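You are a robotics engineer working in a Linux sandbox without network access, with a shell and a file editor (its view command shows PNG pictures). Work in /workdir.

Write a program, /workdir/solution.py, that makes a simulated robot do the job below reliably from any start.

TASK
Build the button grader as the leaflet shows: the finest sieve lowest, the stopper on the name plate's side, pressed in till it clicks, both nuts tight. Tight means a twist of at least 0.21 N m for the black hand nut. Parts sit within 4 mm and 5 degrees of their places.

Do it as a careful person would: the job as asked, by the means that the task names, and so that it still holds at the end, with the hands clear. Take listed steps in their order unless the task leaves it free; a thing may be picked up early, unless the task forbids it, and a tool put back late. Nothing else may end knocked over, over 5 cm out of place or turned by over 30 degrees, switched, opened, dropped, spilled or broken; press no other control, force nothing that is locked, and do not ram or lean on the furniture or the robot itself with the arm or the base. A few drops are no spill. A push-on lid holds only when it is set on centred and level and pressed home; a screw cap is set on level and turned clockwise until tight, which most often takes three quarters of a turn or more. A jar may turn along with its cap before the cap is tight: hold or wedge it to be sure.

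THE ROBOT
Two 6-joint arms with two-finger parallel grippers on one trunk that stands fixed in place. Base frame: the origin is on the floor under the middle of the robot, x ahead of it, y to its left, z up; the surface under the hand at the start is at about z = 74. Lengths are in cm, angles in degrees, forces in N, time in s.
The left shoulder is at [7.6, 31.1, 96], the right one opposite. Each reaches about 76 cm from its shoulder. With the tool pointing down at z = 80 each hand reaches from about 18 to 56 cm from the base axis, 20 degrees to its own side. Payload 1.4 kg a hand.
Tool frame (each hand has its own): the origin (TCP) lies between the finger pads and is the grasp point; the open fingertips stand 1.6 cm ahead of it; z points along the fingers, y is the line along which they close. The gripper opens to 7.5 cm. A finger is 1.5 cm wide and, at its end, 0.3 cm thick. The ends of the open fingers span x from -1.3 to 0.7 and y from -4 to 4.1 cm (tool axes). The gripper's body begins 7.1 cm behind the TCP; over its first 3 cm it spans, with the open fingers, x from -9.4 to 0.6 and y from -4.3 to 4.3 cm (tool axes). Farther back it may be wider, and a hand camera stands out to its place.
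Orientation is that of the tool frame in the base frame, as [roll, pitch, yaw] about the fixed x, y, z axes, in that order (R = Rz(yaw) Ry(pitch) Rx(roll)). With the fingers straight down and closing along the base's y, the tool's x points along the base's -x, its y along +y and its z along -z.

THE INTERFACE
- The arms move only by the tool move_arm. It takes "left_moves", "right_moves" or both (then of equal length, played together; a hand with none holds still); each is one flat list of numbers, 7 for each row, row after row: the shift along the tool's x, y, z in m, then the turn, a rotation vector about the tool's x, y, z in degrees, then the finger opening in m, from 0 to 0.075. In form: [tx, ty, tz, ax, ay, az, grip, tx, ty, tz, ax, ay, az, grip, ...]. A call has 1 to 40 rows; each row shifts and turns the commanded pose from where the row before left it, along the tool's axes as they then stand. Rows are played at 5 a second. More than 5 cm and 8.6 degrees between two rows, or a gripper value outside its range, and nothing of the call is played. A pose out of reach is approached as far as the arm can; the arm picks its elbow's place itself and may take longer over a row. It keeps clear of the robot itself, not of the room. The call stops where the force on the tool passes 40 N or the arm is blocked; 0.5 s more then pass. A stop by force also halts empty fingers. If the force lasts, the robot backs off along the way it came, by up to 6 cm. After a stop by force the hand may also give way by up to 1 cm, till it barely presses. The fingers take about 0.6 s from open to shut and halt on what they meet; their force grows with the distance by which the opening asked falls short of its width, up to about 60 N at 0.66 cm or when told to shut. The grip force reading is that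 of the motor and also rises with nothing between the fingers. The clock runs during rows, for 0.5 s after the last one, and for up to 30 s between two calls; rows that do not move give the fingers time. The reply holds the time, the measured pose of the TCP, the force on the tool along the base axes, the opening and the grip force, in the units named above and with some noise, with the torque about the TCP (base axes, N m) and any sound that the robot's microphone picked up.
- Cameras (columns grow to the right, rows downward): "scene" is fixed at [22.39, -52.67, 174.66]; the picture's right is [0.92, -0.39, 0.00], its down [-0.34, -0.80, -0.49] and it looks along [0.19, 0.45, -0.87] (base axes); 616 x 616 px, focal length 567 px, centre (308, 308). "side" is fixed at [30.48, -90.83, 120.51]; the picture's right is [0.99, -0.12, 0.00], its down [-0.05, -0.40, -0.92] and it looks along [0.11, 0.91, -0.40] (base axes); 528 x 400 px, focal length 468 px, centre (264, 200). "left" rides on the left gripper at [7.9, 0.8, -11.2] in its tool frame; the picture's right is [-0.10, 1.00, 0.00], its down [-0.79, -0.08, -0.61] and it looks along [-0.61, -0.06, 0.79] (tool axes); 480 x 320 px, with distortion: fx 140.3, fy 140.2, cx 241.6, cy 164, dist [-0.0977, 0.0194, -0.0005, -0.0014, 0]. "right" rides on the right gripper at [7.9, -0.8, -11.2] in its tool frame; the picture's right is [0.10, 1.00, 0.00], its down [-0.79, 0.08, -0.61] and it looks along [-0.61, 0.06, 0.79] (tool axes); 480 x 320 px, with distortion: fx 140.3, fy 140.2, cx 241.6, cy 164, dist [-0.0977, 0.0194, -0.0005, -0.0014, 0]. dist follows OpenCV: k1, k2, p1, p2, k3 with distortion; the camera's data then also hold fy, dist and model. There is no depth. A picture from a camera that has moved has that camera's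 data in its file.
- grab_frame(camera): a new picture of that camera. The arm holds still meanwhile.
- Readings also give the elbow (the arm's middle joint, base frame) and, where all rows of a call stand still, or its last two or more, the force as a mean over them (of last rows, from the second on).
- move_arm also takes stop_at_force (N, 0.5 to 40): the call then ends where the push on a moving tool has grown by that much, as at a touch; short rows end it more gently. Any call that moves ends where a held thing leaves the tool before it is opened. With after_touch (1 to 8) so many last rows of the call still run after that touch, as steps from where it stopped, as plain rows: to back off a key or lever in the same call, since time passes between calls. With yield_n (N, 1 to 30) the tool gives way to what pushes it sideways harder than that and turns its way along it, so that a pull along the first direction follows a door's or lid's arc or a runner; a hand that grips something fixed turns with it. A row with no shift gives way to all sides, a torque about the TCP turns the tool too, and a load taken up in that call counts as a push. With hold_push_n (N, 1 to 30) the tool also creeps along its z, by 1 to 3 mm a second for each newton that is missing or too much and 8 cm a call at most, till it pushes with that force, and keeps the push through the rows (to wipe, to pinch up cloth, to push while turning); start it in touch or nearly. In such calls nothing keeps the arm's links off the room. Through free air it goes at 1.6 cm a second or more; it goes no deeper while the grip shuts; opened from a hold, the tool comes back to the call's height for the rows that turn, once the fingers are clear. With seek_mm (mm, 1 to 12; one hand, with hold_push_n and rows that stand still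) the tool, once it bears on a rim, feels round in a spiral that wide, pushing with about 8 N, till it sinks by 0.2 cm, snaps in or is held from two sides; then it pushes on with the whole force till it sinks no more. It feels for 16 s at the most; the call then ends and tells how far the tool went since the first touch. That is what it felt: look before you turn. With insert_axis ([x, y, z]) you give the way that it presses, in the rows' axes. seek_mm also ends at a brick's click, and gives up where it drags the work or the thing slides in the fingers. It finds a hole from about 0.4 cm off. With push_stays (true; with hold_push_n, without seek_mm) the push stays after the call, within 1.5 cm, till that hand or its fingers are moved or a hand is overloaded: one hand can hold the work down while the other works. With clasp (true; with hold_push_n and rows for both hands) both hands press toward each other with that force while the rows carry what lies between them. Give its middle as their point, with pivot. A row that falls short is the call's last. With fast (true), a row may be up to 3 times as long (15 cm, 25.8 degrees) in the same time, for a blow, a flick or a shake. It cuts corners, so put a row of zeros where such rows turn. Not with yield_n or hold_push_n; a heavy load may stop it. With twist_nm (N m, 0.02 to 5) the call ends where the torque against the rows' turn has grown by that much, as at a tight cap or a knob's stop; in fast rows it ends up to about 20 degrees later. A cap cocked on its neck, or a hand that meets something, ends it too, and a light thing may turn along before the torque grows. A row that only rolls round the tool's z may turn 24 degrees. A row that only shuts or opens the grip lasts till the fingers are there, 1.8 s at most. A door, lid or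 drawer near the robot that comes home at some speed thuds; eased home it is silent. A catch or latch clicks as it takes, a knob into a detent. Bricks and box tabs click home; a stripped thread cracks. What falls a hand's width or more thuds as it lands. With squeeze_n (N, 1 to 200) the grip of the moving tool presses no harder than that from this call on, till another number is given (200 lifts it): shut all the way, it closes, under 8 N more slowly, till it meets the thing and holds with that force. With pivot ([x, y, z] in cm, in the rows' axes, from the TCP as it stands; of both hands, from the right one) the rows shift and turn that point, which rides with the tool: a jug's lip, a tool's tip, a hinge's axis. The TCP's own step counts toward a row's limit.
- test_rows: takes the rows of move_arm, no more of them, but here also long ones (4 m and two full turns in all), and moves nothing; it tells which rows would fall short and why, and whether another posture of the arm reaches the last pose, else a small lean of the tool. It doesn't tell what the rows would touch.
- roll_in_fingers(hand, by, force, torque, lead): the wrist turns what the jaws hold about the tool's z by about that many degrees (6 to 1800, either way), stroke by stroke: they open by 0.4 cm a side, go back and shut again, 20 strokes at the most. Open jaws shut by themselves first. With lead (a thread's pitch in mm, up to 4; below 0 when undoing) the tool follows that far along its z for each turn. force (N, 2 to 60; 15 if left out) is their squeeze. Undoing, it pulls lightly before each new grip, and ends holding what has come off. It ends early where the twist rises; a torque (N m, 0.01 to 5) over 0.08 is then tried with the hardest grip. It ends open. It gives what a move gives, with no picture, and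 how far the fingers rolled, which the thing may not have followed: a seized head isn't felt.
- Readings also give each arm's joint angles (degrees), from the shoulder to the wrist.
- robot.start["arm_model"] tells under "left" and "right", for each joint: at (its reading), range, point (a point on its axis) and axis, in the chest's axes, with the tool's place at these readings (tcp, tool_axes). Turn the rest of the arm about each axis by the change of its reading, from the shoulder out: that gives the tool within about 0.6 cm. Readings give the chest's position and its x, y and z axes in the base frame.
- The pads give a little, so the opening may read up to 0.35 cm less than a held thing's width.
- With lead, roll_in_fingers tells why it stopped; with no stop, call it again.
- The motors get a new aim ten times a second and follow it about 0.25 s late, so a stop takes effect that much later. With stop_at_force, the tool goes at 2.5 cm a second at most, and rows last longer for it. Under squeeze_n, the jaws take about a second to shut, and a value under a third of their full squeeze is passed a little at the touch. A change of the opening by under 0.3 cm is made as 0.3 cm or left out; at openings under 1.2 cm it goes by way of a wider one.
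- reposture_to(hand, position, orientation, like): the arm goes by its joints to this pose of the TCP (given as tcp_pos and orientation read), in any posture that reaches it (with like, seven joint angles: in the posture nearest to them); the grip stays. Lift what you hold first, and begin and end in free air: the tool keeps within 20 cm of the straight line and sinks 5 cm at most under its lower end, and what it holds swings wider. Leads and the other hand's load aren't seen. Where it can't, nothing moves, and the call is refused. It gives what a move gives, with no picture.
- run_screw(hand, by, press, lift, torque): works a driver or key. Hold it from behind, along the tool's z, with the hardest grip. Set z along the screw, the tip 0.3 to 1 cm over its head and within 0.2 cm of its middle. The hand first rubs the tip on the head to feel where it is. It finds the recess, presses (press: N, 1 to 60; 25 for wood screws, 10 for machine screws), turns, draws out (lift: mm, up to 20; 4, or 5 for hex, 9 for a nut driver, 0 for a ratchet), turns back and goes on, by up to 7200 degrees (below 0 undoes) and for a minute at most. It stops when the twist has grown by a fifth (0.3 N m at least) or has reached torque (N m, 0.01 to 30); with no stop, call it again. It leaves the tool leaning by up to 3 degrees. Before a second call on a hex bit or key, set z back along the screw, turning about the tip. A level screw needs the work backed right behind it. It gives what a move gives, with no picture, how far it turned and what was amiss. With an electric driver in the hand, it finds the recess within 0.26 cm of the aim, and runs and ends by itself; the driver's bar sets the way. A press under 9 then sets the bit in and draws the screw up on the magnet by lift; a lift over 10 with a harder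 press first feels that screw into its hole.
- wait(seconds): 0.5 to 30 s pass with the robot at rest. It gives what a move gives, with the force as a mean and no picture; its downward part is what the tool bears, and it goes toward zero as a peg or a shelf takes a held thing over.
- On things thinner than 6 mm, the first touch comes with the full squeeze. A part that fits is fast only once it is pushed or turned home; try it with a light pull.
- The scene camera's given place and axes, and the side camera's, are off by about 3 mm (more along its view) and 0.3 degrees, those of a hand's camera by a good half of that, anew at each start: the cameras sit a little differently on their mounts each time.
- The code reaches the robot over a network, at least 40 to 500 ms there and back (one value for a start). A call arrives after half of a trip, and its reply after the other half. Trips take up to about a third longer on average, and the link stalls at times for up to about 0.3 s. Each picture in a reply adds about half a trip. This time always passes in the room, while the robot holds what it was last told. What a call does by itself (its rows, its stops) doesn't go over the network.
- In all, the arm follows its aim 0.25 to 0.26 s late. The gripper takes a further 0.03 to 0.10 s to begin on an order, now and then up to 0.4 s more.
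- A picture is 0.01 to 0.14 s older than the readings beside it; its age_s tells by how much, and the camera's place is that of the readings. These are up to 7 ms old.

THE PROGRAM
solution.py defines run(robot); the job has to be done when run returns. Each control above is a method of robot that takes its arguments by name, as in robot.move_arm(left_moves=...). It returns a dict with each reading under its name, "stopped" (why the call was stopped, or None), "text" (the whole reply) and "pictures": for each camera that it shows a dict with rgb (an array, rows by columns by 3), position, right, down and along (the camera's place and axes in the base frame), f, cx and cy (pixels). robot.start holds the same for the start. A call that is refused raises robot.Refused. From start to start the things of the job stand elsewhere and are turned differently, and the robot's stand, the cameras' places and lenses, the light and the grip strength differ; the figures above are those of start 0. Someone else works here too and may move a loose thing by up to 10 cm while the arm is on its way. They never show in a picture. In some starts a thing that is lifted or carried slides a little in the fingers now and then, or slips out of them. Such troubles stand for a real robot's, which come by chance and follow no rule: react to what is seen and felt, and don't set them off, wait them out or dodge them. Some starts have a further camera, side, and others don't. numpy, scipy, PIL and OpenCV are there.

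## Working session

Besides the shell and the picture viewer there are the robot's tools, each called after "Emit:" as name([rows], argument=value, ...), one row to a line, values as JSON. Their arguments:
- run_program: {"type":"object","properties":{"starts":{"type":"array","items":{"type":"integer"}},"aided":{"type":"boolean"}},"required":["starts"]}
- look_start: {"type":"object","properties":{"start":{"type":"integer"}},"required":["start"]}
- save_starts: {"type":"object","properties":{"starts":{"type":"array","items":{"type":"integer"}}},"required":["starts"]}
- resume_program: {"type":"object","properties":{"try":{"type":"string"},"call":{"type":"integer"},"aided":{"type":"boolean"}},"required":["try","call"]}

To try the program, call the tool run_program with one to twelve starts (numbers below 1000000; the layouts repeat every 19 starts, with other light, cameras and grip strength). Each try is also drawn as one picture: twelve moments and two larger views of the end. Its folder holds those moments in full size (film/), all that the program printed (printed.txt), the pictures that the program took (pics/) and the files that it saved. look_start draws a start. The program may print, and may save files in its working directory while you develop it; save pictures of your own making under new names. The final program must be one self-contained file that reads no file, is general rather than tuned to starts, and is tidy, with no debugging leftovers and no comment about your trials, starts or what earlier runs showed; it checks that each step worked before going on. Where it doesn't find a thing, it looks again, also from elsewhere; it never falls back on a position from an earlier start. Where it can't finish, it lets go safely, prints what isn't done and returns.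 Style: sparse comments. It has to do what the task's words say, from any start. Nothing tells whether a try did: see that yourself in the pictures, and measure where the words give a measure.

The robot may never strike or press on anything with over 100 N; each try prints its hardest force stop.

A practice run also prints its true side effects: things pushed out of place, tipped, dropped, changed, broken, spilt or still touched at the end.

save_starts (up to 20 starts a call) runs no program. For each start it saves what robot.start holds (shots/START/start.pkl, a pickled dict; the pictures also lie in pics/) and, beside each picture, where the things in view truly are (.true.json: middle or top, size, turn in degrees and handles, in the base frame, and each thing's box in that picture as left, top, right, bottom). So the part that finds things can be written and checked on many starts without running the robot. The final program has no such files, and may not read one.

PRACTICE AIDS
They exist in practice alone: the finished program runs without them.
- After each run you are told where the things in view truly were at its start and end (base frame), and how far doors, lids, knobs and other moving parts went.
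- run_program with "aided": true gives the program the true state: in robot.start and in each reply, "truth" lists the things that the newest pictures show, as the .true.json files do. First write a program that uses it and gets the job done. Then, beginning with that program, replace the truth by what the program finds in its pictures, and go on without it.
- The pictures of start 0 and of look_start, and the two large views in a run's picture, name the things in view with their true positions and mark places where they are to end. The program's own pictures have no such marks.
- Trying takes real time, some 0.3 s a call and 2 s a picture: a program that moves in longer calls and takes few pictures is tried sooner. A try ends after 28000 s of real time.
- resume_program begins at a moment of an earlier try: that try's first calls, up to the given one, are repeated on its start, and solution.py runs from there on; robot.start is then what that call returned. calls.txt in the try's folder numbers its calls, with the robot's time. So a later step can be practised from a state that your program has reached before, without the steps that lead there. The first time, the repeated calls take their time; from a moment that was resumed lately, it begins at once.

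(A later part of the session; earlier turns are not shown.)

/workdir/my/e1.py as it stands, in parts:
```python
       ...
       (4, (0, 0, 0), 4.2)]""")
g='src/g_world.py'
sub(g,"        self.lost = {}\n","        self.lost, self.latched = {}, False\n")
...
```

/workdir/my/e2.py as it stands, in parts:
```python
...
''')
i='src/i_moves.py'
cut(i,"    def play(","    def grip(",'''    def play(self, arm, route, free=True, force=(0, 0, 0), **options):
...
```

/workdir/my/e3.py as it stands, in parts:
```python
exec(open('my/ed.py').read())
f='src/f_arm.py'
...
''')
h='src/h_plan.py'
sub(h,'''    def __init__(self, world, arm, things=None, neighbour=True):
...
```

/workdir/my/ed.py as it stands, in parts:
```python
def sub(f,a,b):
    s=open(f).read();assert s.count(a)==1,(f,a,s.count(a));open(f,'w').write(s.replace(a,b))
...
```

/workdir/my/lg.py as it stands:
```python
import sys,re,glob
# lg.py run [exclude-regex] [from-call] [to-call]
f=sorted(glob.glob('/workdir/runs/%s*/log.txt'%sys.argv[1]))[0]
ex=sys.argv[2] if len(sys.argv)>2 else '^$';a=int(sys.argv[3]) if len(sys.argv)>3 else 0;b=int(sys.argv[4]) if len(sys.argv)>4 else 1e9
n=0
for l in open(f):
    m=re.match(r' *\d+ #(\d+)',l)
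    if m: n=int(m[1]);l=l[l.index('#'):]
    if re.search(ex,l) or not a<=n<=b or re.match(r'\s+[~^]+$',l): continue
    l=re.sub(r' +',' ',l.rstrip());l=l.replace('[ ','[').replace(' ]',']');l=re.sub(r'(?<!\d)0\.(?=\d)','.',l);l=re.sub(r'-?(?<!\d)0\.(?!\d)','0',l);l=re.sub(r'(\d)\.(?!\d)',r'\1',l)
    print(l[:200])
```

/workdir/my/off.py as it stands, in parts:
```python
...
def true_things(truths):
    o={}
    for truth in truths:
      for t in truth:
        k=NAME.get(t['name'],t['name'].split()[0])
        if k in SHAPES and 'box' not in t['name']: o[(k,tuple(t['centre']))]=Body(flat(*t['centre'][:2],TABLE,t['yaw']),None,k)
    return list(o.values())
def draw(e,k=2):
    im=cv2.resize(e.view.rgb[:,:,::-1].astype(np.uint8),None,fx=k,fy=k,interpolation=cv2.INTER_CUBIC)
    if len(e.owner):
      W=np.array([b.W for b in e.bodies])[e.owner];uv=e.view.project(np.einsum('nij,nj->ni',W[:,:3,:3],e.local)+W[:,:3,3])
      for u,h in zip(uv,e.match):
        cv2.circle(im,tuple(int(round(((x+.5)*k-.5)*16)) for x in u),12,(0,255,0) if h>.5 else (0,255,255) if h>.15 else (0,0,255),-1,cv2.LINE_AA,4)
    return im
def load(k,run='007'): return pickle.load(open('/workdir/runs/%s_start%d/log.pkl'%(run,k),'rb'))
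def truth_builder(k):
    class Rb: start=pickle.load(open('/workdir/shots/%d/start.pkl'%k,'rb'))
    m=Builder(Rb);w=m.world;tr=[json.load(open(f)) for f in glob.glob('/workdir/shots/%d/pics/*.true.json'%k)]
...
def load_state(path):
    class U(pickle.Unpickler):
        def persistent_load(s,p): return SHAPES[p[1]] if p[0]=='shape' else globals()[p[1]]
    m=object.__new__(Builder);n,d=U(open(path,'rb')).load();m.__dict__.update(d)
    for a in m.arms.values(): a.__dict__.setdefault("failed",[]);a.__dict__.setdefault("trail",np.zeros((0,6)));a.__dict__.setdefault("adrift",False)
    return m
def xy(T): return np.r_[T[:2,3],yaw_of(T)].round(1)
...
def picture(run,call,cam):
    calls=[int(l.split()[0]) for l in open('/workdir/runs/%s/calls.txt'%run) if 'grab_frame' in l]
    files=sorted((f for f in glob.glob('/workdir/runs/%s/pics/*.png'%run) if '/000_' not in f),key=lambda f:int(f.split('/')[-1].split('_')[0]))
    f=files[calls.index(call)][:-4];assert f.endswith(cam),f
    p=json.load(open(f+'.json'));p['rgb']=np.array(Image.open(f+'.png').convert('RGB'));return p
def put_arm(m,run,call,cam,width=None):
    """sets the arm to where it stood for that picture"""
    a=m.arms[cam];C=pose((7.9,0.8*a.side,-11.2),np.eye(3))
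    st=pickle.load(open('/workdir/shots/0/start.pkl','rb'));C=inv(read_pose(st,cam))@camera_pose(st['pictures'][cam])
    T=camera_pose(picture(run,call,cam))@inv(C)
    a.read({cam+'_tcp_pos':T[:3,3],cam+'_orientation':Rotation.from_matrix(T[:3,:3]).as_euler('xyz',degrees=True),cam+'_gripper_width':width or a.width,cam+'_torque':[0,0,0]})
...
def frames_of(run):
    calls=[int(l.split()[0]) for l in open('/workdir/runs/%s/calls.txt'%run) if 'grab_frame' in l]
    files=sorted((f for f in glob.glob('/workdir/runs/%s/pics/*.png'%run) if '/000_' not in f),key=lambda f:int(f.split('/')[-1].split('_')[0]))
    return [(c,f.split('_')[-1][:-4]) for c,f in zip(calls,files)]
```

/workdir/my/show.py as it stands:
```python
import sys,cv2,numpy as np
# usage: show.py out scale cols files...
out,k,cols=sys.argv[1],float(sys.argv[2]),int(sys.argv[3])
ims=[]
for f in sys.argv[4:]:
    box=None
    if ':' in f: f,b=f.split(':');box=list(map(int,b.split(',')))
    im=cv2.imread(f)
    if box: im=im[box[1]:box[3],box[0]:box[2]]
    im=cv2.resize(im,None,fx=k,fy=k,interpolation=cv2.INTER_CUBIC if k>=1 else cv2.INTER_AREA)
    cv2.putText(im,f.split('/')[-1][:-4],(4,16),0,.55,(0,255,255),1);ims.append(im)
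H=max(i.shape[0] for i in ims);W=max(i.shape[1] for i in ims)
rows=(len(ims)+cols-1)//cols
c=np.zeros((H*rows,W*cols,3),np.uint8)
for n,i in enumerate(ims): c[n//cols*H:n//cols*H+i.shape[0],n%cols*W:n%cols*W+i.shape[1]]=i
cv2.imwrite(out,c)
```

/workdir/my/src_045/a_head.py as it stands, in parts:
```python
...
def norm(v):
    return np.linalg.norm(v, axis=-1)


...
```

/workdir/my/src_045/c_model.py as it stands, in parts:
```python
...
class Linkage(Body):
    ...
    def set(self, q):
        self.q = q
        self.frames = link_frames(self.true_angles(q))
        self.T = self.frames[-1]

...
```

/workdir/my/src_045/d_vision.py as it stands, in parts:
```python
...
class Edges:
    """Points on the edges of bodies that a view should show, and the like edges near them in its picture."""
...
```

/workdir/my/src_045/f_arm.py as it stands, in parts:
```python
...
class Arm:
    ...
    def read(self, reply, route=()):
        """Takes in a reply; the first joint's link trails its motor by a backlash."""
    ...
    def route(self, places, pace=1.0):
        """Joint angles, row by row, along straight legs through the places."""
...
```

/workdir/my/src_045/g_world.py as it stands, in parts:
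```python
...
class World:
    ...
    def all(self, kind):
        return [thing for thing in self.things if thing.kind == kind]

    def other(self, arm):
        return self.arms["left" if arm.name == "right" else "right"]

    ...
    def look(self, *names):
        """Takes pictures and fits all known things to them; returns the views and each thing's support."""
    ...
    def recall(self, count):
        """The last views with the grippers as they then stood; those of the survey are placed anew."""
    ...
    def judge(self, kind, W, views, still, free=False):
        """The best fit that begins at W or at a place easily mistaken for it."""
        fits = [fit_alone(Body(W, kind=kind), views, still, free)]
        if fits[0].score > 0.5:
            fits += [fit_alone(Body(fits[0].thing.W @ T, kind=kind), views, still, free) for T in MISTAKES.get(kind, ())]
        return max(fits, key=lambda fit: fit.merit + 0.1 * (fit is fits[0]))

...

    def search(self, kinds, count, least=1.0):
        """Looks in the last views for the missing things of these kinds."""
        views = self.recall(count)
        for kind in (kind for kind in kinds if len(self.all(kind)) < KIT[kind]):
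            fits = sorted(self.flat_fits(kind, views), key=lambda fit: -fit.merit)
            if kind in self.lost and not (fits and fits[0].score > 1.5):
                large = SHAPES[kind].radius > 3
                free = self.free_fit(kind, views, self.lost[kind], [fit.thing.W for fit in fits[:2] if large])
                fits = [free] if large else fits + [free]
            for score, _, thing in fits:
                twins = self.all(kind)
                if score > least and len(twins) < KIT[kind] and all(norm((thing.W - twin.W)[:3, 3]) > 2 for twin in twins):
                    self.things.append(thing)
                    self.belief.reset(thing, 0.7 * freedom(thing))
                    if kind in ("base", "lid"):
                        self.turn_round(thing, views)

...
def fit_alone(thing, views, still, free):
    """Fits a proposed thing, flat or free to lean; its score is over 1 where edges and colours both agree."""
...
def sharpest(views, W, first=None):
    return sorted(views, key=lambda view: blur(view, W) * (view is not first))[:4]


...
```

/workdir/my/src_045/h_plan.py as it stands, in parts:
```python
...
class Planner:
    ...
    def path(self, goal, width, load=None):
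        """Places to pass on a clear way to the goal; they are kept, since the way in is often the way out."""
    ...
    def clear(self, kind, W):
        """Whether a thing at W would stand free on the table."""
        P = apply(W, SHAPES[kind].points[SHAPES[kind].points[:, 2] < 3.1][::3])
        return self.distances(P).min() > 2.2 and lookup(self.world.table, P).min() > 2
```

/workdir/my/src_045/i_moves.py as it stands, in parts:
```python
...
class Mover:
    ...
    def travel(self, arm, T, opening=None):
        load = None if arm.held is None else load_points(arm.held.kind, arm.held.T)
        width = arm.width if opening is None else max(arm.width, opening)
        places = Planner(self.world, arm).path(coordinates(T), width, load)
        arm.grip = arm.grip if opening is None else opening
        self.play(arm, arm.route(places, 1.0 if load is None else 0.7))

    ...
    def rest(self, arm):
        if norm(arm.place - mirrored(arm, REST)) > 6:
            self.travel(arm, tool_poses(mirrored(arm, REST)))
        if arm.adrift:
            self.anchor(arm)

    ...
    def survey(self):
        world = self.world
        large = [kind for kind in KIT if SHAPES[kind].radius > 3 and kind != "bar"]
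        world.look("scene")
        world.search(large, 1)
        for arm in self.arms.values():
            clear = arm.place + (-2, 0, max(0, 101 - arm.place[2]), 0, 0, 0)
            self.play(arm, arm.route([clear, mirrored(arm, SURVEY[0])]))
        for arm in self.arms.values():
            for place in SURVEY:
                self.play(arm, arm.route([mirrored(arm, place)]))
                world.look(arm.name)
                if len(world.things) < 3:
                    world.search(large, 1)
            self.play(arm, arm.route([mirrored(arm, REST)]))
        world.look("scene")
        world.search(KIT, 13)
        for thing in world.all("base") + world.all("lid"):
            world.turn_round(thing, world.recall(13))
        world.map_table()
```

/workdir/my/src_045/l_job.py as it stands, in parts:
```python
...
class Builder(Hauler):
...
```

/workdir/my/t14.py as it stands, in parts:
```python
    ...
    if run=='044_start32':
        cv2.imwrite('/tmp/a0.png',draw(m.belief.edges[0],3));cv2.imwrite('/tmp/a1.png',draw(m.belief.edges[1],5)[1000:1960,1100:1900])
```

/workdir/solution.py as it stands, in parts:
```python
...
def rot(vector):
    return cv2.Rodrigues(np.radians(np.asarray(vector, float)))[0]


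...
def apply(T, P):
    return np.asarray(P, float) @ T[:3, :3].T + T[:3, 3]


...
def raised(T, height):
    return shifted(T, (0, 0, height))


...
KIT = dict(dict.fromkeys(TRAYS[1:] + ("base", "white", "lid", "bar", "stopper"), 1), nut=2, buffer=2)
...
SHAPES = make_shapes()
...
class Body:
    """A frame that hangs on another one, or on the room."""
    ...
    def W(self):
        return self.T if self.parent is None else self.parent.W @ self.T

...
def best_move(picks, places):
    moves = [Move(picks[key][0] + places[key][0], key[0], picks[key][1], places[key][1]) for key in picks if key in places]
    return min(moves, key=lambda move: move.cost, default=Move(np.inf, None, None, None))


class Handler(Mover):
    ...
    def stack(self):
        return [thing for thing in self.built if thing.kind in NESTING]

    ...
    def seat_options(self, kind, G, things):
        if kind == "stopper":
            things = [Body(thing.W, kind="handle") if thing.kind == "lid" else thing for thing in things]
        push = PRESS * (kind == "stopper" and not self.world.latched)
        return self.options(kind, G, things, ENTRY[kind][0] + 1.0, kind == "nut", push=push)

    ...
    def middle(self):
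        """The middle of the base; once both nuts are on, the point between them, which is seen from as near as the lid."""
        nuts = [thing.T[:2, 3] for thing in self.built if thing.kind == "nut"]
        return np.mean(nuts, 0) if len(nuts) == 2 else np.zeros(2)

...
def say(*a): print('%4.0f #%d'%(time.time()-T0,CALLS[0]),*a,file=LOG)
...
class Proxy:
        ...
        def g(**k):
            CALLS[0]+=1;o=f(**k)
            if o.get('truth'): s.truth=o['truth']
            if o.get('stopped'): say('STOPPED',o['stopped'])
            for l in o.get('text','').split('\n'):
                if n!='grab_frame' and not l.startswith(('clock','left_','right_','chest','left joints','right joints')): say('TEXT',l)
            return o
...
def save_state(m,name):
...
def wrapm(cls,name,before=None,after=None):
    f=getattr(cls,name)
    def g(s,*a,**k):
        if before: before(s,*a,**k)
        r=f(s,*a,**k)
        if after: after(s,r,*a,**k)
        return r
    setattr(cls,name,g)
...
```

```bash
cd /workdir && export OMP_NUM_THREADS=1 OPENBLAS_NUM_THREADS=1 && cat > my/t16.py <<'EOF'
exec(open('/workdir/my/off.py').read())
import os
def truth_of(k):
    k=k if os.path.exists('/workdir/shots/%d'%k) else k%19
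    tr=[json.load(open(f)) for f in glob.glob('/workdir/shots/%d/pics/*.true.json'%k)]
    return true_things([t if isinstance(t,list) else t['things'] for t in tr])
if __name__=='__main__':
  for r in sys.argv[1:]:
    for d in sorted(glob.glob('/workdir/runs/%s_*/step0.pkl'%r)):
        k=int(d.split('start')[1].split('/')[0]);m=load_state(d);T=truth_of(k);out=[]
        for th in m.world.things:
            e=min([norm((t.W-th.W)[:2,3]) for t in T if t.kind==th.kind],default=-1)
            if e>1.5 or e<0: out.append('%s at %s err %.1f'%(th.kind,xy(th.W),e))
        print(d.split('/')[-2],len(m.world.things),len(T),out)
EOF
python3 my/t16.py 045 044 041 034 032; for s in 43 47 48; do echo; python3 my/lg.py 045_start$s 'stops so far|reach|STATE|^  File|^    [a-z]|stack true|width|let_go|nest|turn' | grep -B2 -A6 "is not where it was" | cut -c1-150; done
```

```text
045_start38 14 14 []
045_start39 14 14 []
045_start40 14 14 []
045_start41 14 14 []
045_start42 14 14 []
045_start43 14 14 []
045_start44 14 14 []
045_start45 14 14 []
045_start46 14 14 []
045_start47 14 14 ['black at [42.2 50.8 77.2] err 58.3']
045_start48 14 14 []
045_start49 14 14 []
044_start20 14 14 []
044_start21 14 14 []
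044_start23 14 14 []
044_start24 14 14 []
044_start25 14 14 []
044_start26 14 14 []
044_start27 14 14 []
044_start30 14 14 []
044_start32 14 14 []
044_start33 14 14 []
044_start34 14 14 []
044_start35 14 14 []
041_start19 14 14 []
041_start21 14 14 []
041_start22 14 14 []
041_start24 14 14 []
041_start25 14 14 []
041_start27 14 14 []
041_start28 14 14 []
041_start29 14 14 []
041_start31 14 14 []
041_start32 14 14 []
041_start36 14 14 []
041_start37 13 14 []
034_start0 14 14 []
034_start1 14 14 []
034_start10 14 14 []
034_start11 14 14 ['green at [ 52.5 -29.6  -0.2] err 1.6', 'buffer at [ 60.5 -44.    0. ] err 1.6']
034_start14 14 14 []
034_start15 14 14 []
034_start16 14 14 ['blue at [31.1 50.4 70.9] err 1.6', 'white at [58.6 46.7 23.4] err 1.7', 'lid at [  52.3   27.3 -100.5] err 1.6']
034_start17 14 14 []
034_start18 14 14 []
034_start4 14 14 ['red at [ 65.  -23.4   1.5] err 1.5', 'green at [ 63.4 -46.2  10.9] err 1.6', 'black at [ 45.7 -21.8  -0.1] err 1.5', 'stopper at [ 40.8 -42.2  -0. ] err 1.5', 'nut at [ 33.6 -14.    0. ] err 1.5']
034_start6 14 14 []
034_start7 14 14 []
032_start1 13 14 []
032_start12 14 14 []
032_start13 14 14 []
032_start14 14 14 []
032_start15 12 14 []
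032_start2 14 14 []
032_start3 14 14 []
032_start5 14 14 ['white at [76.2 47.6 49.9] err 1.5', 'nut at [ 72.7 -26.8   0. ] err 1.6']
032_start6 14 14 []
032_start7 14 14 []
032_start8 14 14 []
032_start9 14 14 []

#521 pick buffer [30.9 -22.1 0] left 4.6 30
#525 sight buffer [44 0] rel [32.52 6.04 .05 .04 -.01 -108.29] TRUE [38.48 10.13 -.01] 22.0 0
#525 TROUBLE the buffer is not where it was
#525 recover
#529 == buffer
#532 free_fit buffer -.8 [30.8 -22.1 130] z 74.0 lean 0
#532 search []
#532 detour buffer 3.9
#532 pick buffer [31.3 -29.5 0] right .1 5

#169 pick black [42.1 49.9 75.9] left 1.5 (10, -1, 0)
#171 sight black [352 0] rel [-35.95 3.43 .1 .26 -.08 68.81] TRUE [18.98 -13.61 0] -2.0 0
#171 TROUBLE the black is not where it was
#171 recover
#174 == black
#177 search []
#177 pick black [32 -6.8 5.6] left 1.7 (20, -1, 0)
#179 sight black [358 304] rel [19.11 -13.54 -.06 .22 .05 -1.43] TRUE [18.98 -13.61 0] -2.0 0
#182 sight black [359 306] rel [19.1 -13.53 -.07 .23 .04 -1.38] TRUE [18.98 -13.61 0] -2.0 0
--
#434 pick buffer [19.9 -15 0] right 3.8 -15
#437 sight buffer [34 0] rel [25.77 -26.57 -.08 .14 .22 -77.05] TRUE [17.94 -26.18 -.01] 1.0 0
#437 TROUBLE the buffer is not where it was
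#437 recover
#440 == buffer
#443 search []
#443 pick buffer [19.2 -7.1 0] left 9.1 -20
#445 sight buffer [30 27] rel [17.81 -26.24 -.08 .06 .27 -117.05] TRUE [17.63 -26.24 -.01] 1.0 0
#451 sight buffer [35 29] rel [17.82 -26.2 -.08 .06 .27 -117.04] TRUE [17.63 -26.24 -.01] 1.0 0

#644 pick nut [46.6 -42.8 0] right 2.3 35
#646 sight nut [63 0] rel [39.27 15.1 .04 -.11 -.06 115.5] TRUE [44.38 20.11 -.31] 19.0 0
#646 TROUBLE the nut is not where it was
#646 recover
#649 == nut
#652 search []
#652 detour nut 4.9
#652 pick nut [49.6 -49.4 0] right 2.5 35
#654 sight nut [63 47] rel [44.7 19.72 .05 -.11 .03 135.54] TRUE [44.38 20.11 -.31] 19.0 0
```

```bash
cd /workdir && export OMP_NUM_THREADS=1 OPENBLAS_NUM_THREADS=1 && head -5 runs/045_start47/log.txt | cut -c1-200; cat > my/t17.py <<'EOF'
exec(open('/workdir/my/off.py').read())
def replay_survey(run,upto=None):
    """runs the survey on the saved pictures of a try"""
    k=int(run.split('start')[1]);fr=frames_of(run)[:14]
    class Rb:
        start=pickle.load(open('/workdir/shots/%d/start.pkl'%k,'rb'))
        def grab_frame(camera):
            n,c=fr.pop(0);assert c==camera
            if c in m.arms: put_arm(m,run,n,c)
            return {'pictures':{c:picture(run,n,c)},'text':''}
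    m=Builder(Rb)
    def play(arm,route,*a,**k): arm.linkage.set(route[-1])
    m.play=play
    return m
if __name__=='__main__':
    run=sys.argv[1];m=replay_survey(run);w=m.world
    _s=World.search
    def search(s,kinds,count,least=1.0):
        if count==13:
            views=s.recall(13)
            for th in s.things:
                still=[o for o in s.things if o is not th]
                print(th.kind,xy(th.W),'%.2f'%s.judge(th.kind,th.W,sharpest(views,th.W),still).score)
        _s(s,kinds,count,least)
        if count==1:
            v=s.recall(1);print([(th.kind,round(s.judge(th.kind,th.W,v,[o for o in s.things if o is not th]).score,2)) for th in s.things])
            cv2.imwrite('/tmp/a0.png',draw(Edges(v[0],s.things,s.things+v[0].robot,3),2))
    World.search=search
    m.survey()
EOF
time python3 my/t17.py 045_start47
```

```text
  10 #1 search ['white', 'bar', 'stopper', 'nut', 'buffer']
 111 #30 search []
 116 #30 STATE step0
 116 #30 == white
 117 #30 pick white [59.4 53.8 46.9] left 2.2 (25, 1, 0)
[('red', np.float64(1.96)), ('yellow', np.float64(1.93)), ('green', np.float64(1.7)), ('blue', np.float64(1.82)), ('black', np.float64(1.65)), ('base', np.float64(1.96)), ('lid', np.float64(1.62))]
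red [46.2 -7.3  1.4] 2.00
yellow [30.7 34.6 75.2] 2.04
green [ 54.7 -24.8  36.1] 2.08
blue [26.8 54.2 35.9] 2.07
black [42.2 50.8 77.2] -3.93
base [ 43.1  13.8 -82.9] 2.00
lid [ 47.7  35.7 -99.7] 1.78
real	0m19.531s
user	0m18.221s
sys	0m1.504s
```

View /workdir/runs/045_start47/pics/001_scene.png

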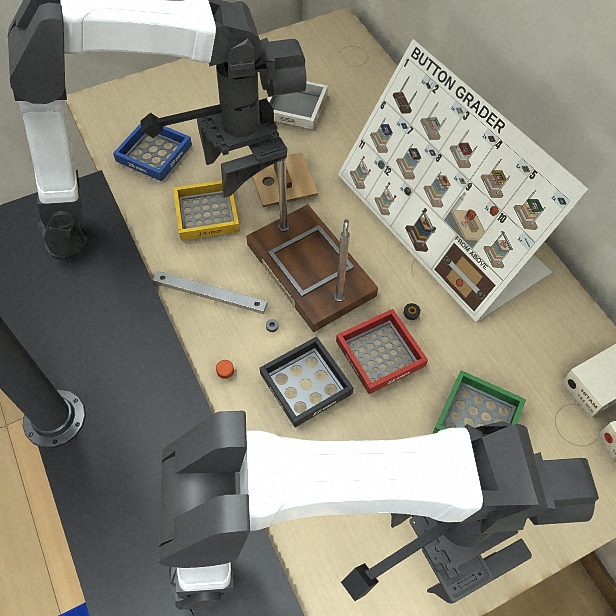

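```bash
cd /workdir/runs/045_start44 && ls o0{1[0-2],19,2[01]}*jpg | tr '\n' ' '; python3 ../../my/show.py /tmp/s.png 0.55 3 o0120_left.jpg o0194_left.jpg o0196_left.jpg o0202_left.jpg o0206_left.jpg o0212_scene.jpg:300,200,900,840 2>&1 | tail -1
```

```text
o0103_left.jpg o0105_left.jpg o0107_left.jpg o0111_left.jpg o0113_left.jpg o0116_left.jpg o0116_scene.jpg o0121_left.jpg o0124_right.jpg o0192_left.jpg o0192_scene.jpg o0194_left.jpg o0196_left.jpg o0200_left.jpg o0202_left.jpg o0206_left.jpg o0212_left.jpg o0212_right.jpg o0212_scene.jpg o0214_right.jpg o0218_right.jpg 
```

```bash
cd /workdir/runs/045_start44 && python3 ../../my/show.py /tmp/s.png 0.55 3 o0121_left.jpg o0194_left.jpg o0196_left.jpg o0202_left.jpg o0206_left.jpg o0212_scene.jpg:200,200,900,840 2>&1 | tail -1; python3 ../../my/lg.py 045_start44 'stops so far|STATE' 192 204 | cut -c1-170
```

```text
#192 sight base [981 692] rel [49.8 4.7 62.1] [55.1 4.8 42]
#192 pulled True wanted [48.83 3.66 58.68] got [49.8 4.7 62.1]
#192 stack true [50.1 4.2 62] [.1 0] est [.13 .06]
#192 pulls [[1.0, -8.0, .0], [-1.0, -2.0, -3.0]] [49.75 4.65 62.12] [43.63 -.07 79.22] [12.5 2.31]
#192 set_aside bar
#192 detour bar 14.6
#192 pick bar [46.4 23.7 -145] left .5 (20, 0)
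#194 sight bar [138 126] rel [15.26 11.8 .01 .15 0 -27.16] TRUE [15.19 11.7 -.01] -27.0 0
#195 reach 1 err [.01 0 -.05] lead [-.12 .24 -.37 .05 -.09 -.34] [.29 .74 .45 .38 .51 .29]
#196 sight bar [140 126] rel [15.27 11.8 .02 .19 -.03 -27.11] TRUE [15.19 11.7 -.01] -27.0 0
#197 reach 1 err [.09 0 0] lead [-.12 .21 -.3 .06 -.09 -.34] [.29 .74 .48 .38 .51 .29]
#199 width 2.15
#200 sight bar [122 91] rel [15.28 11.81 .03 .22 -.05 -27.01] TRUE [15.19 11.7 -.01] -27.0 0
#202 sight bar [119 96] rel [15.19 12.13 3.77 .83 .64 -26.94] TRUE [15.13 12.01 3.69] -27.0 1 hand [-.03 .09 .16 .02 .32 .06]
#202 set_down [46.4 63.9 -6]
#203 STOPPED stopped in row 9 (left hand): the held thing left the tool; the commanded pose is now the measured one
#203 TEXT stopped in row 9 (left hand): the held thing left the tool; the commanded pose is now the measured one
#203 TROUBLE a move was stopped: stopped in row 9 (left hand): the held thing left the tool; the commanded pose is now the measured one
#203 recover
```

View /tmp/s.png

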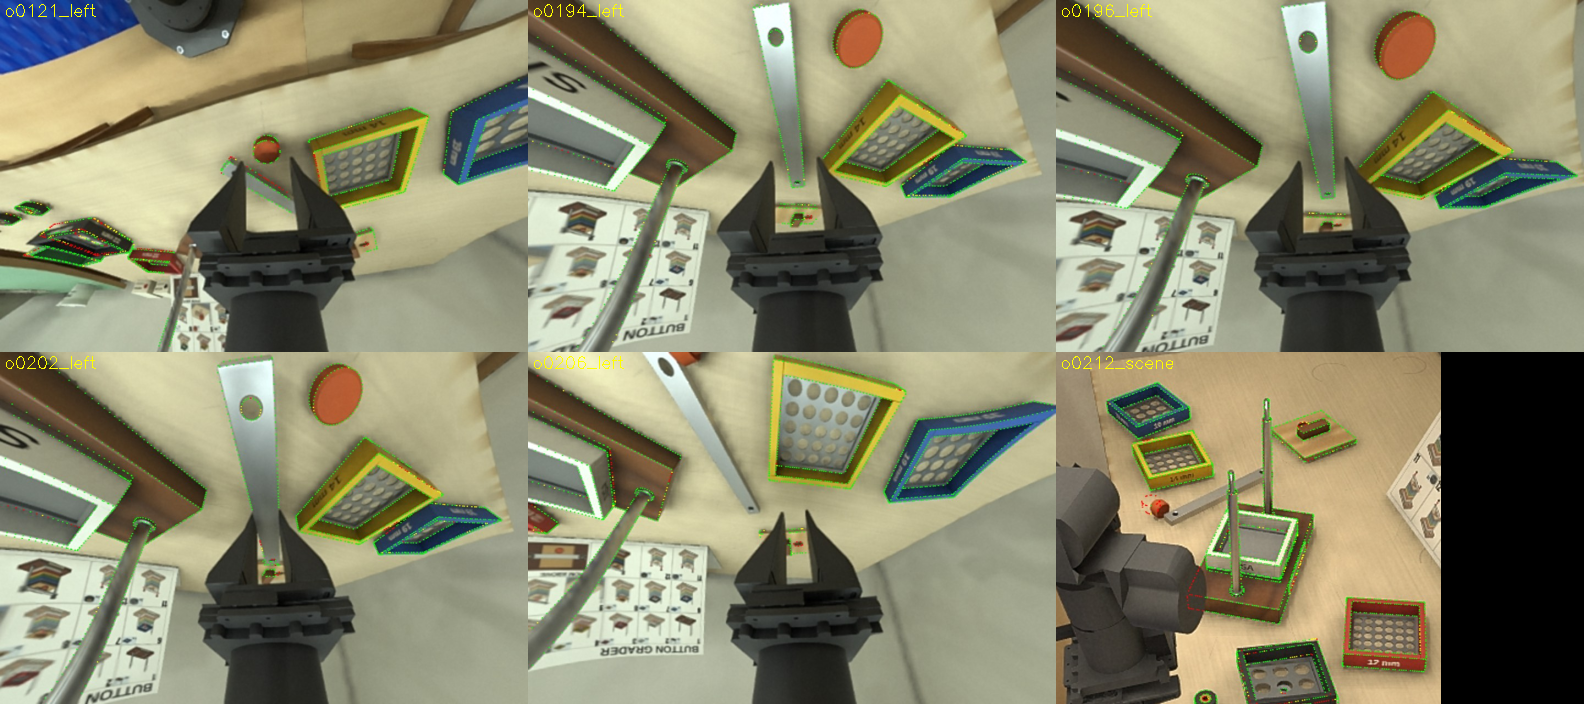

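```bash
cd /workdir && export OMP_NUM_THREADS=1 OPENBLAS_NUM_THREADS=1 && python3 - <<'EOF'
exec(open('my/ed.py').read())
sub('src/h_plan.py','''        P = apply(W, SHAPES[kind].points[SHAPES[kind].points[:, 2] < 3.1][::3])
''','''        edges = SHAPES[kind].points[::3]
        P = apply(W, np.vstack([edges, edges[::3] / 2]))
''')
sub('src/g_world.py','''    def search(self, kinds, count, least=1.0):''','''    def weed(self, count):
        """Drops the things that the last views do not bear out."""
        views = self.recall(count)
        for thing in list(self.things):
            others = [other for other in self.things if other is not thing]
            if fit_alone(Body(thing.W, kind=thing.kind), sharpest(views, thing.W), others, False).score < 0.6:
                self.things = others

    def search(self, kinds, count, least=1.0):''')
sub('src/i_moves.py','''        world.search(KIT, 13)
''','''        world.weed(13)
        world.search(KIT, 13)
''')
EOF
grep -n "\.clear(" src/*.py | grep -v views
cat > my/t18.py <<'EOF'
exec(open('/workdir/my/t17.py').read().split("if __name__")[0])
_w=World.weed
class Done(Exception): pass
def weed(s,count):
    views=s.recall(count)
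    print(run,*['%s %.1f'%(th.kind,fit_alone(Body(th.W,kind=th.kind),sharpest(views,th.W),[o for o in s.things if o is not th],False).score) for th in s.things]);raise Done
World.weed=weed
for run in sorted(d.split('/')[-1] for d in glob.glob('/workdir/runs/045_*')):
    with contextlib.suppress(Done): replay_survey(run).survey()
EOF
time python3 my/t18.py
cat > my/r7.py <<'EOF'
# practice only: a second look at the finished stack from higher up
def best_truth(s):
    tr=[t for t in (s.robot.truth or [])];g=lambda n:[np.array(t['centre'][:2]) for t in tr if t['name']==n]
    b=[t for t in tr if t['name']=='grader base']
    if not b or not g('wooden lid'): return None
    nuts=g('black hand nut');c=np.mean([b[0]['centre'][:2]]+(nuts if len(nuts)==2 else []),0);R=rot((0,0,b[0]['yaw']))[:2,:2]
    lid=np.mean(g('wooden lid')+[p-R@(0,-3) for p in g('orange stopper')],0)
    return (lid-c)@R
def est(s): return s.stack[-1].T[:2,3]-s.middle()
def probe(s,r):
    stopper=s.world.all('stopper')[0];e0=est(s);raw=s.stack[-1].T[:2,3].copy();t=best_truth(s)
    places=s.seat_options('stopper',raised(stopper.W,9),s.others(stopper));_,arm,_,grasp=best_move(places,places)
    if not arm: return say('PROBE none')
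    s.rest(s.world.other(arm));s.travel(arm,raised(stopper.W@grasp.T,9),grasp.opening);save_state(s,'high')
    s.world.look(arm.name)
    say('PROBE',arm.name,'tilt',grasp.family,'true',t,'low',e0,'raw',raw,'both',est(s),'raw',s.stack[-1].T[:2,3])
wrapm(Builder,'true_up',None,probe)
EOF
./mk.sh my/r1.py my/r7.py; python3 -c "import ast;ast.parse(open('solution.py').read())"
```

```text
src/j_parts.py:100:            if 22 < W[0, 3] < 62 and planner.clear(thing.kind, W):
045_start38 red 1.9 yellow 2.0 green 2.0 blue 1.7 black 1.6 white 1.6
045_start39 red 2.0 yellow 2.0 green 2.1 blue 1.7 black 2.0 base 1.9 white 1.7 lid 1.8
045_start40 red 2.0 yellow 2.0 green 2.0 blue 1.9 black 2.0 base 2.0 white 1.7 lid 1.8
045_start41 red 2.0 green 2.1 blue 1.5 black 2.0 base 1.8 white 1.7 lid 1.4
045_start42 red 2.0 yellow 2.1 green 1.9 blue 2.0 black 1.9 base 1.9 white 1.7 lid 1.9
045_start43 red 2.0 yellow 2.0 green 2.0 blue 1.9 black 2.0 base 2.0 white 1.8 lid 1.9
045_start44 red 2.0 yellow 2.1 green 2.1 black 2.0 base 2.0 white 1.7 lid 1.9
045_start45 red 2.0 yellow 2.1 green 2.0 blue 2.0 black 1.9 base 2.0 white 1.6 lid 1.8
045_start46 red 2.0 yellow 2.1 green 2.0 blue 1.9 black 1.9 base 2.0 white 1.7 lid 1.8
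045_start47 red 2.0 yellow 2.0 green 2.1 blue 2.1 black -3.9 base 2.0 lid 1.8
045_start48 red 1.9 yellow 2.1 green 2.0 blue 2.0 black 1.9 base 2.0 white 1.8 lid 1.8
045_start49 red 1.9 yellow 2.0 green 2.0 blue 1.9 black 1.8 base 2.0 white 1.7 lid 1.9
real	1m6.895s
user	1m5.354s
sys	0m1.528s
```

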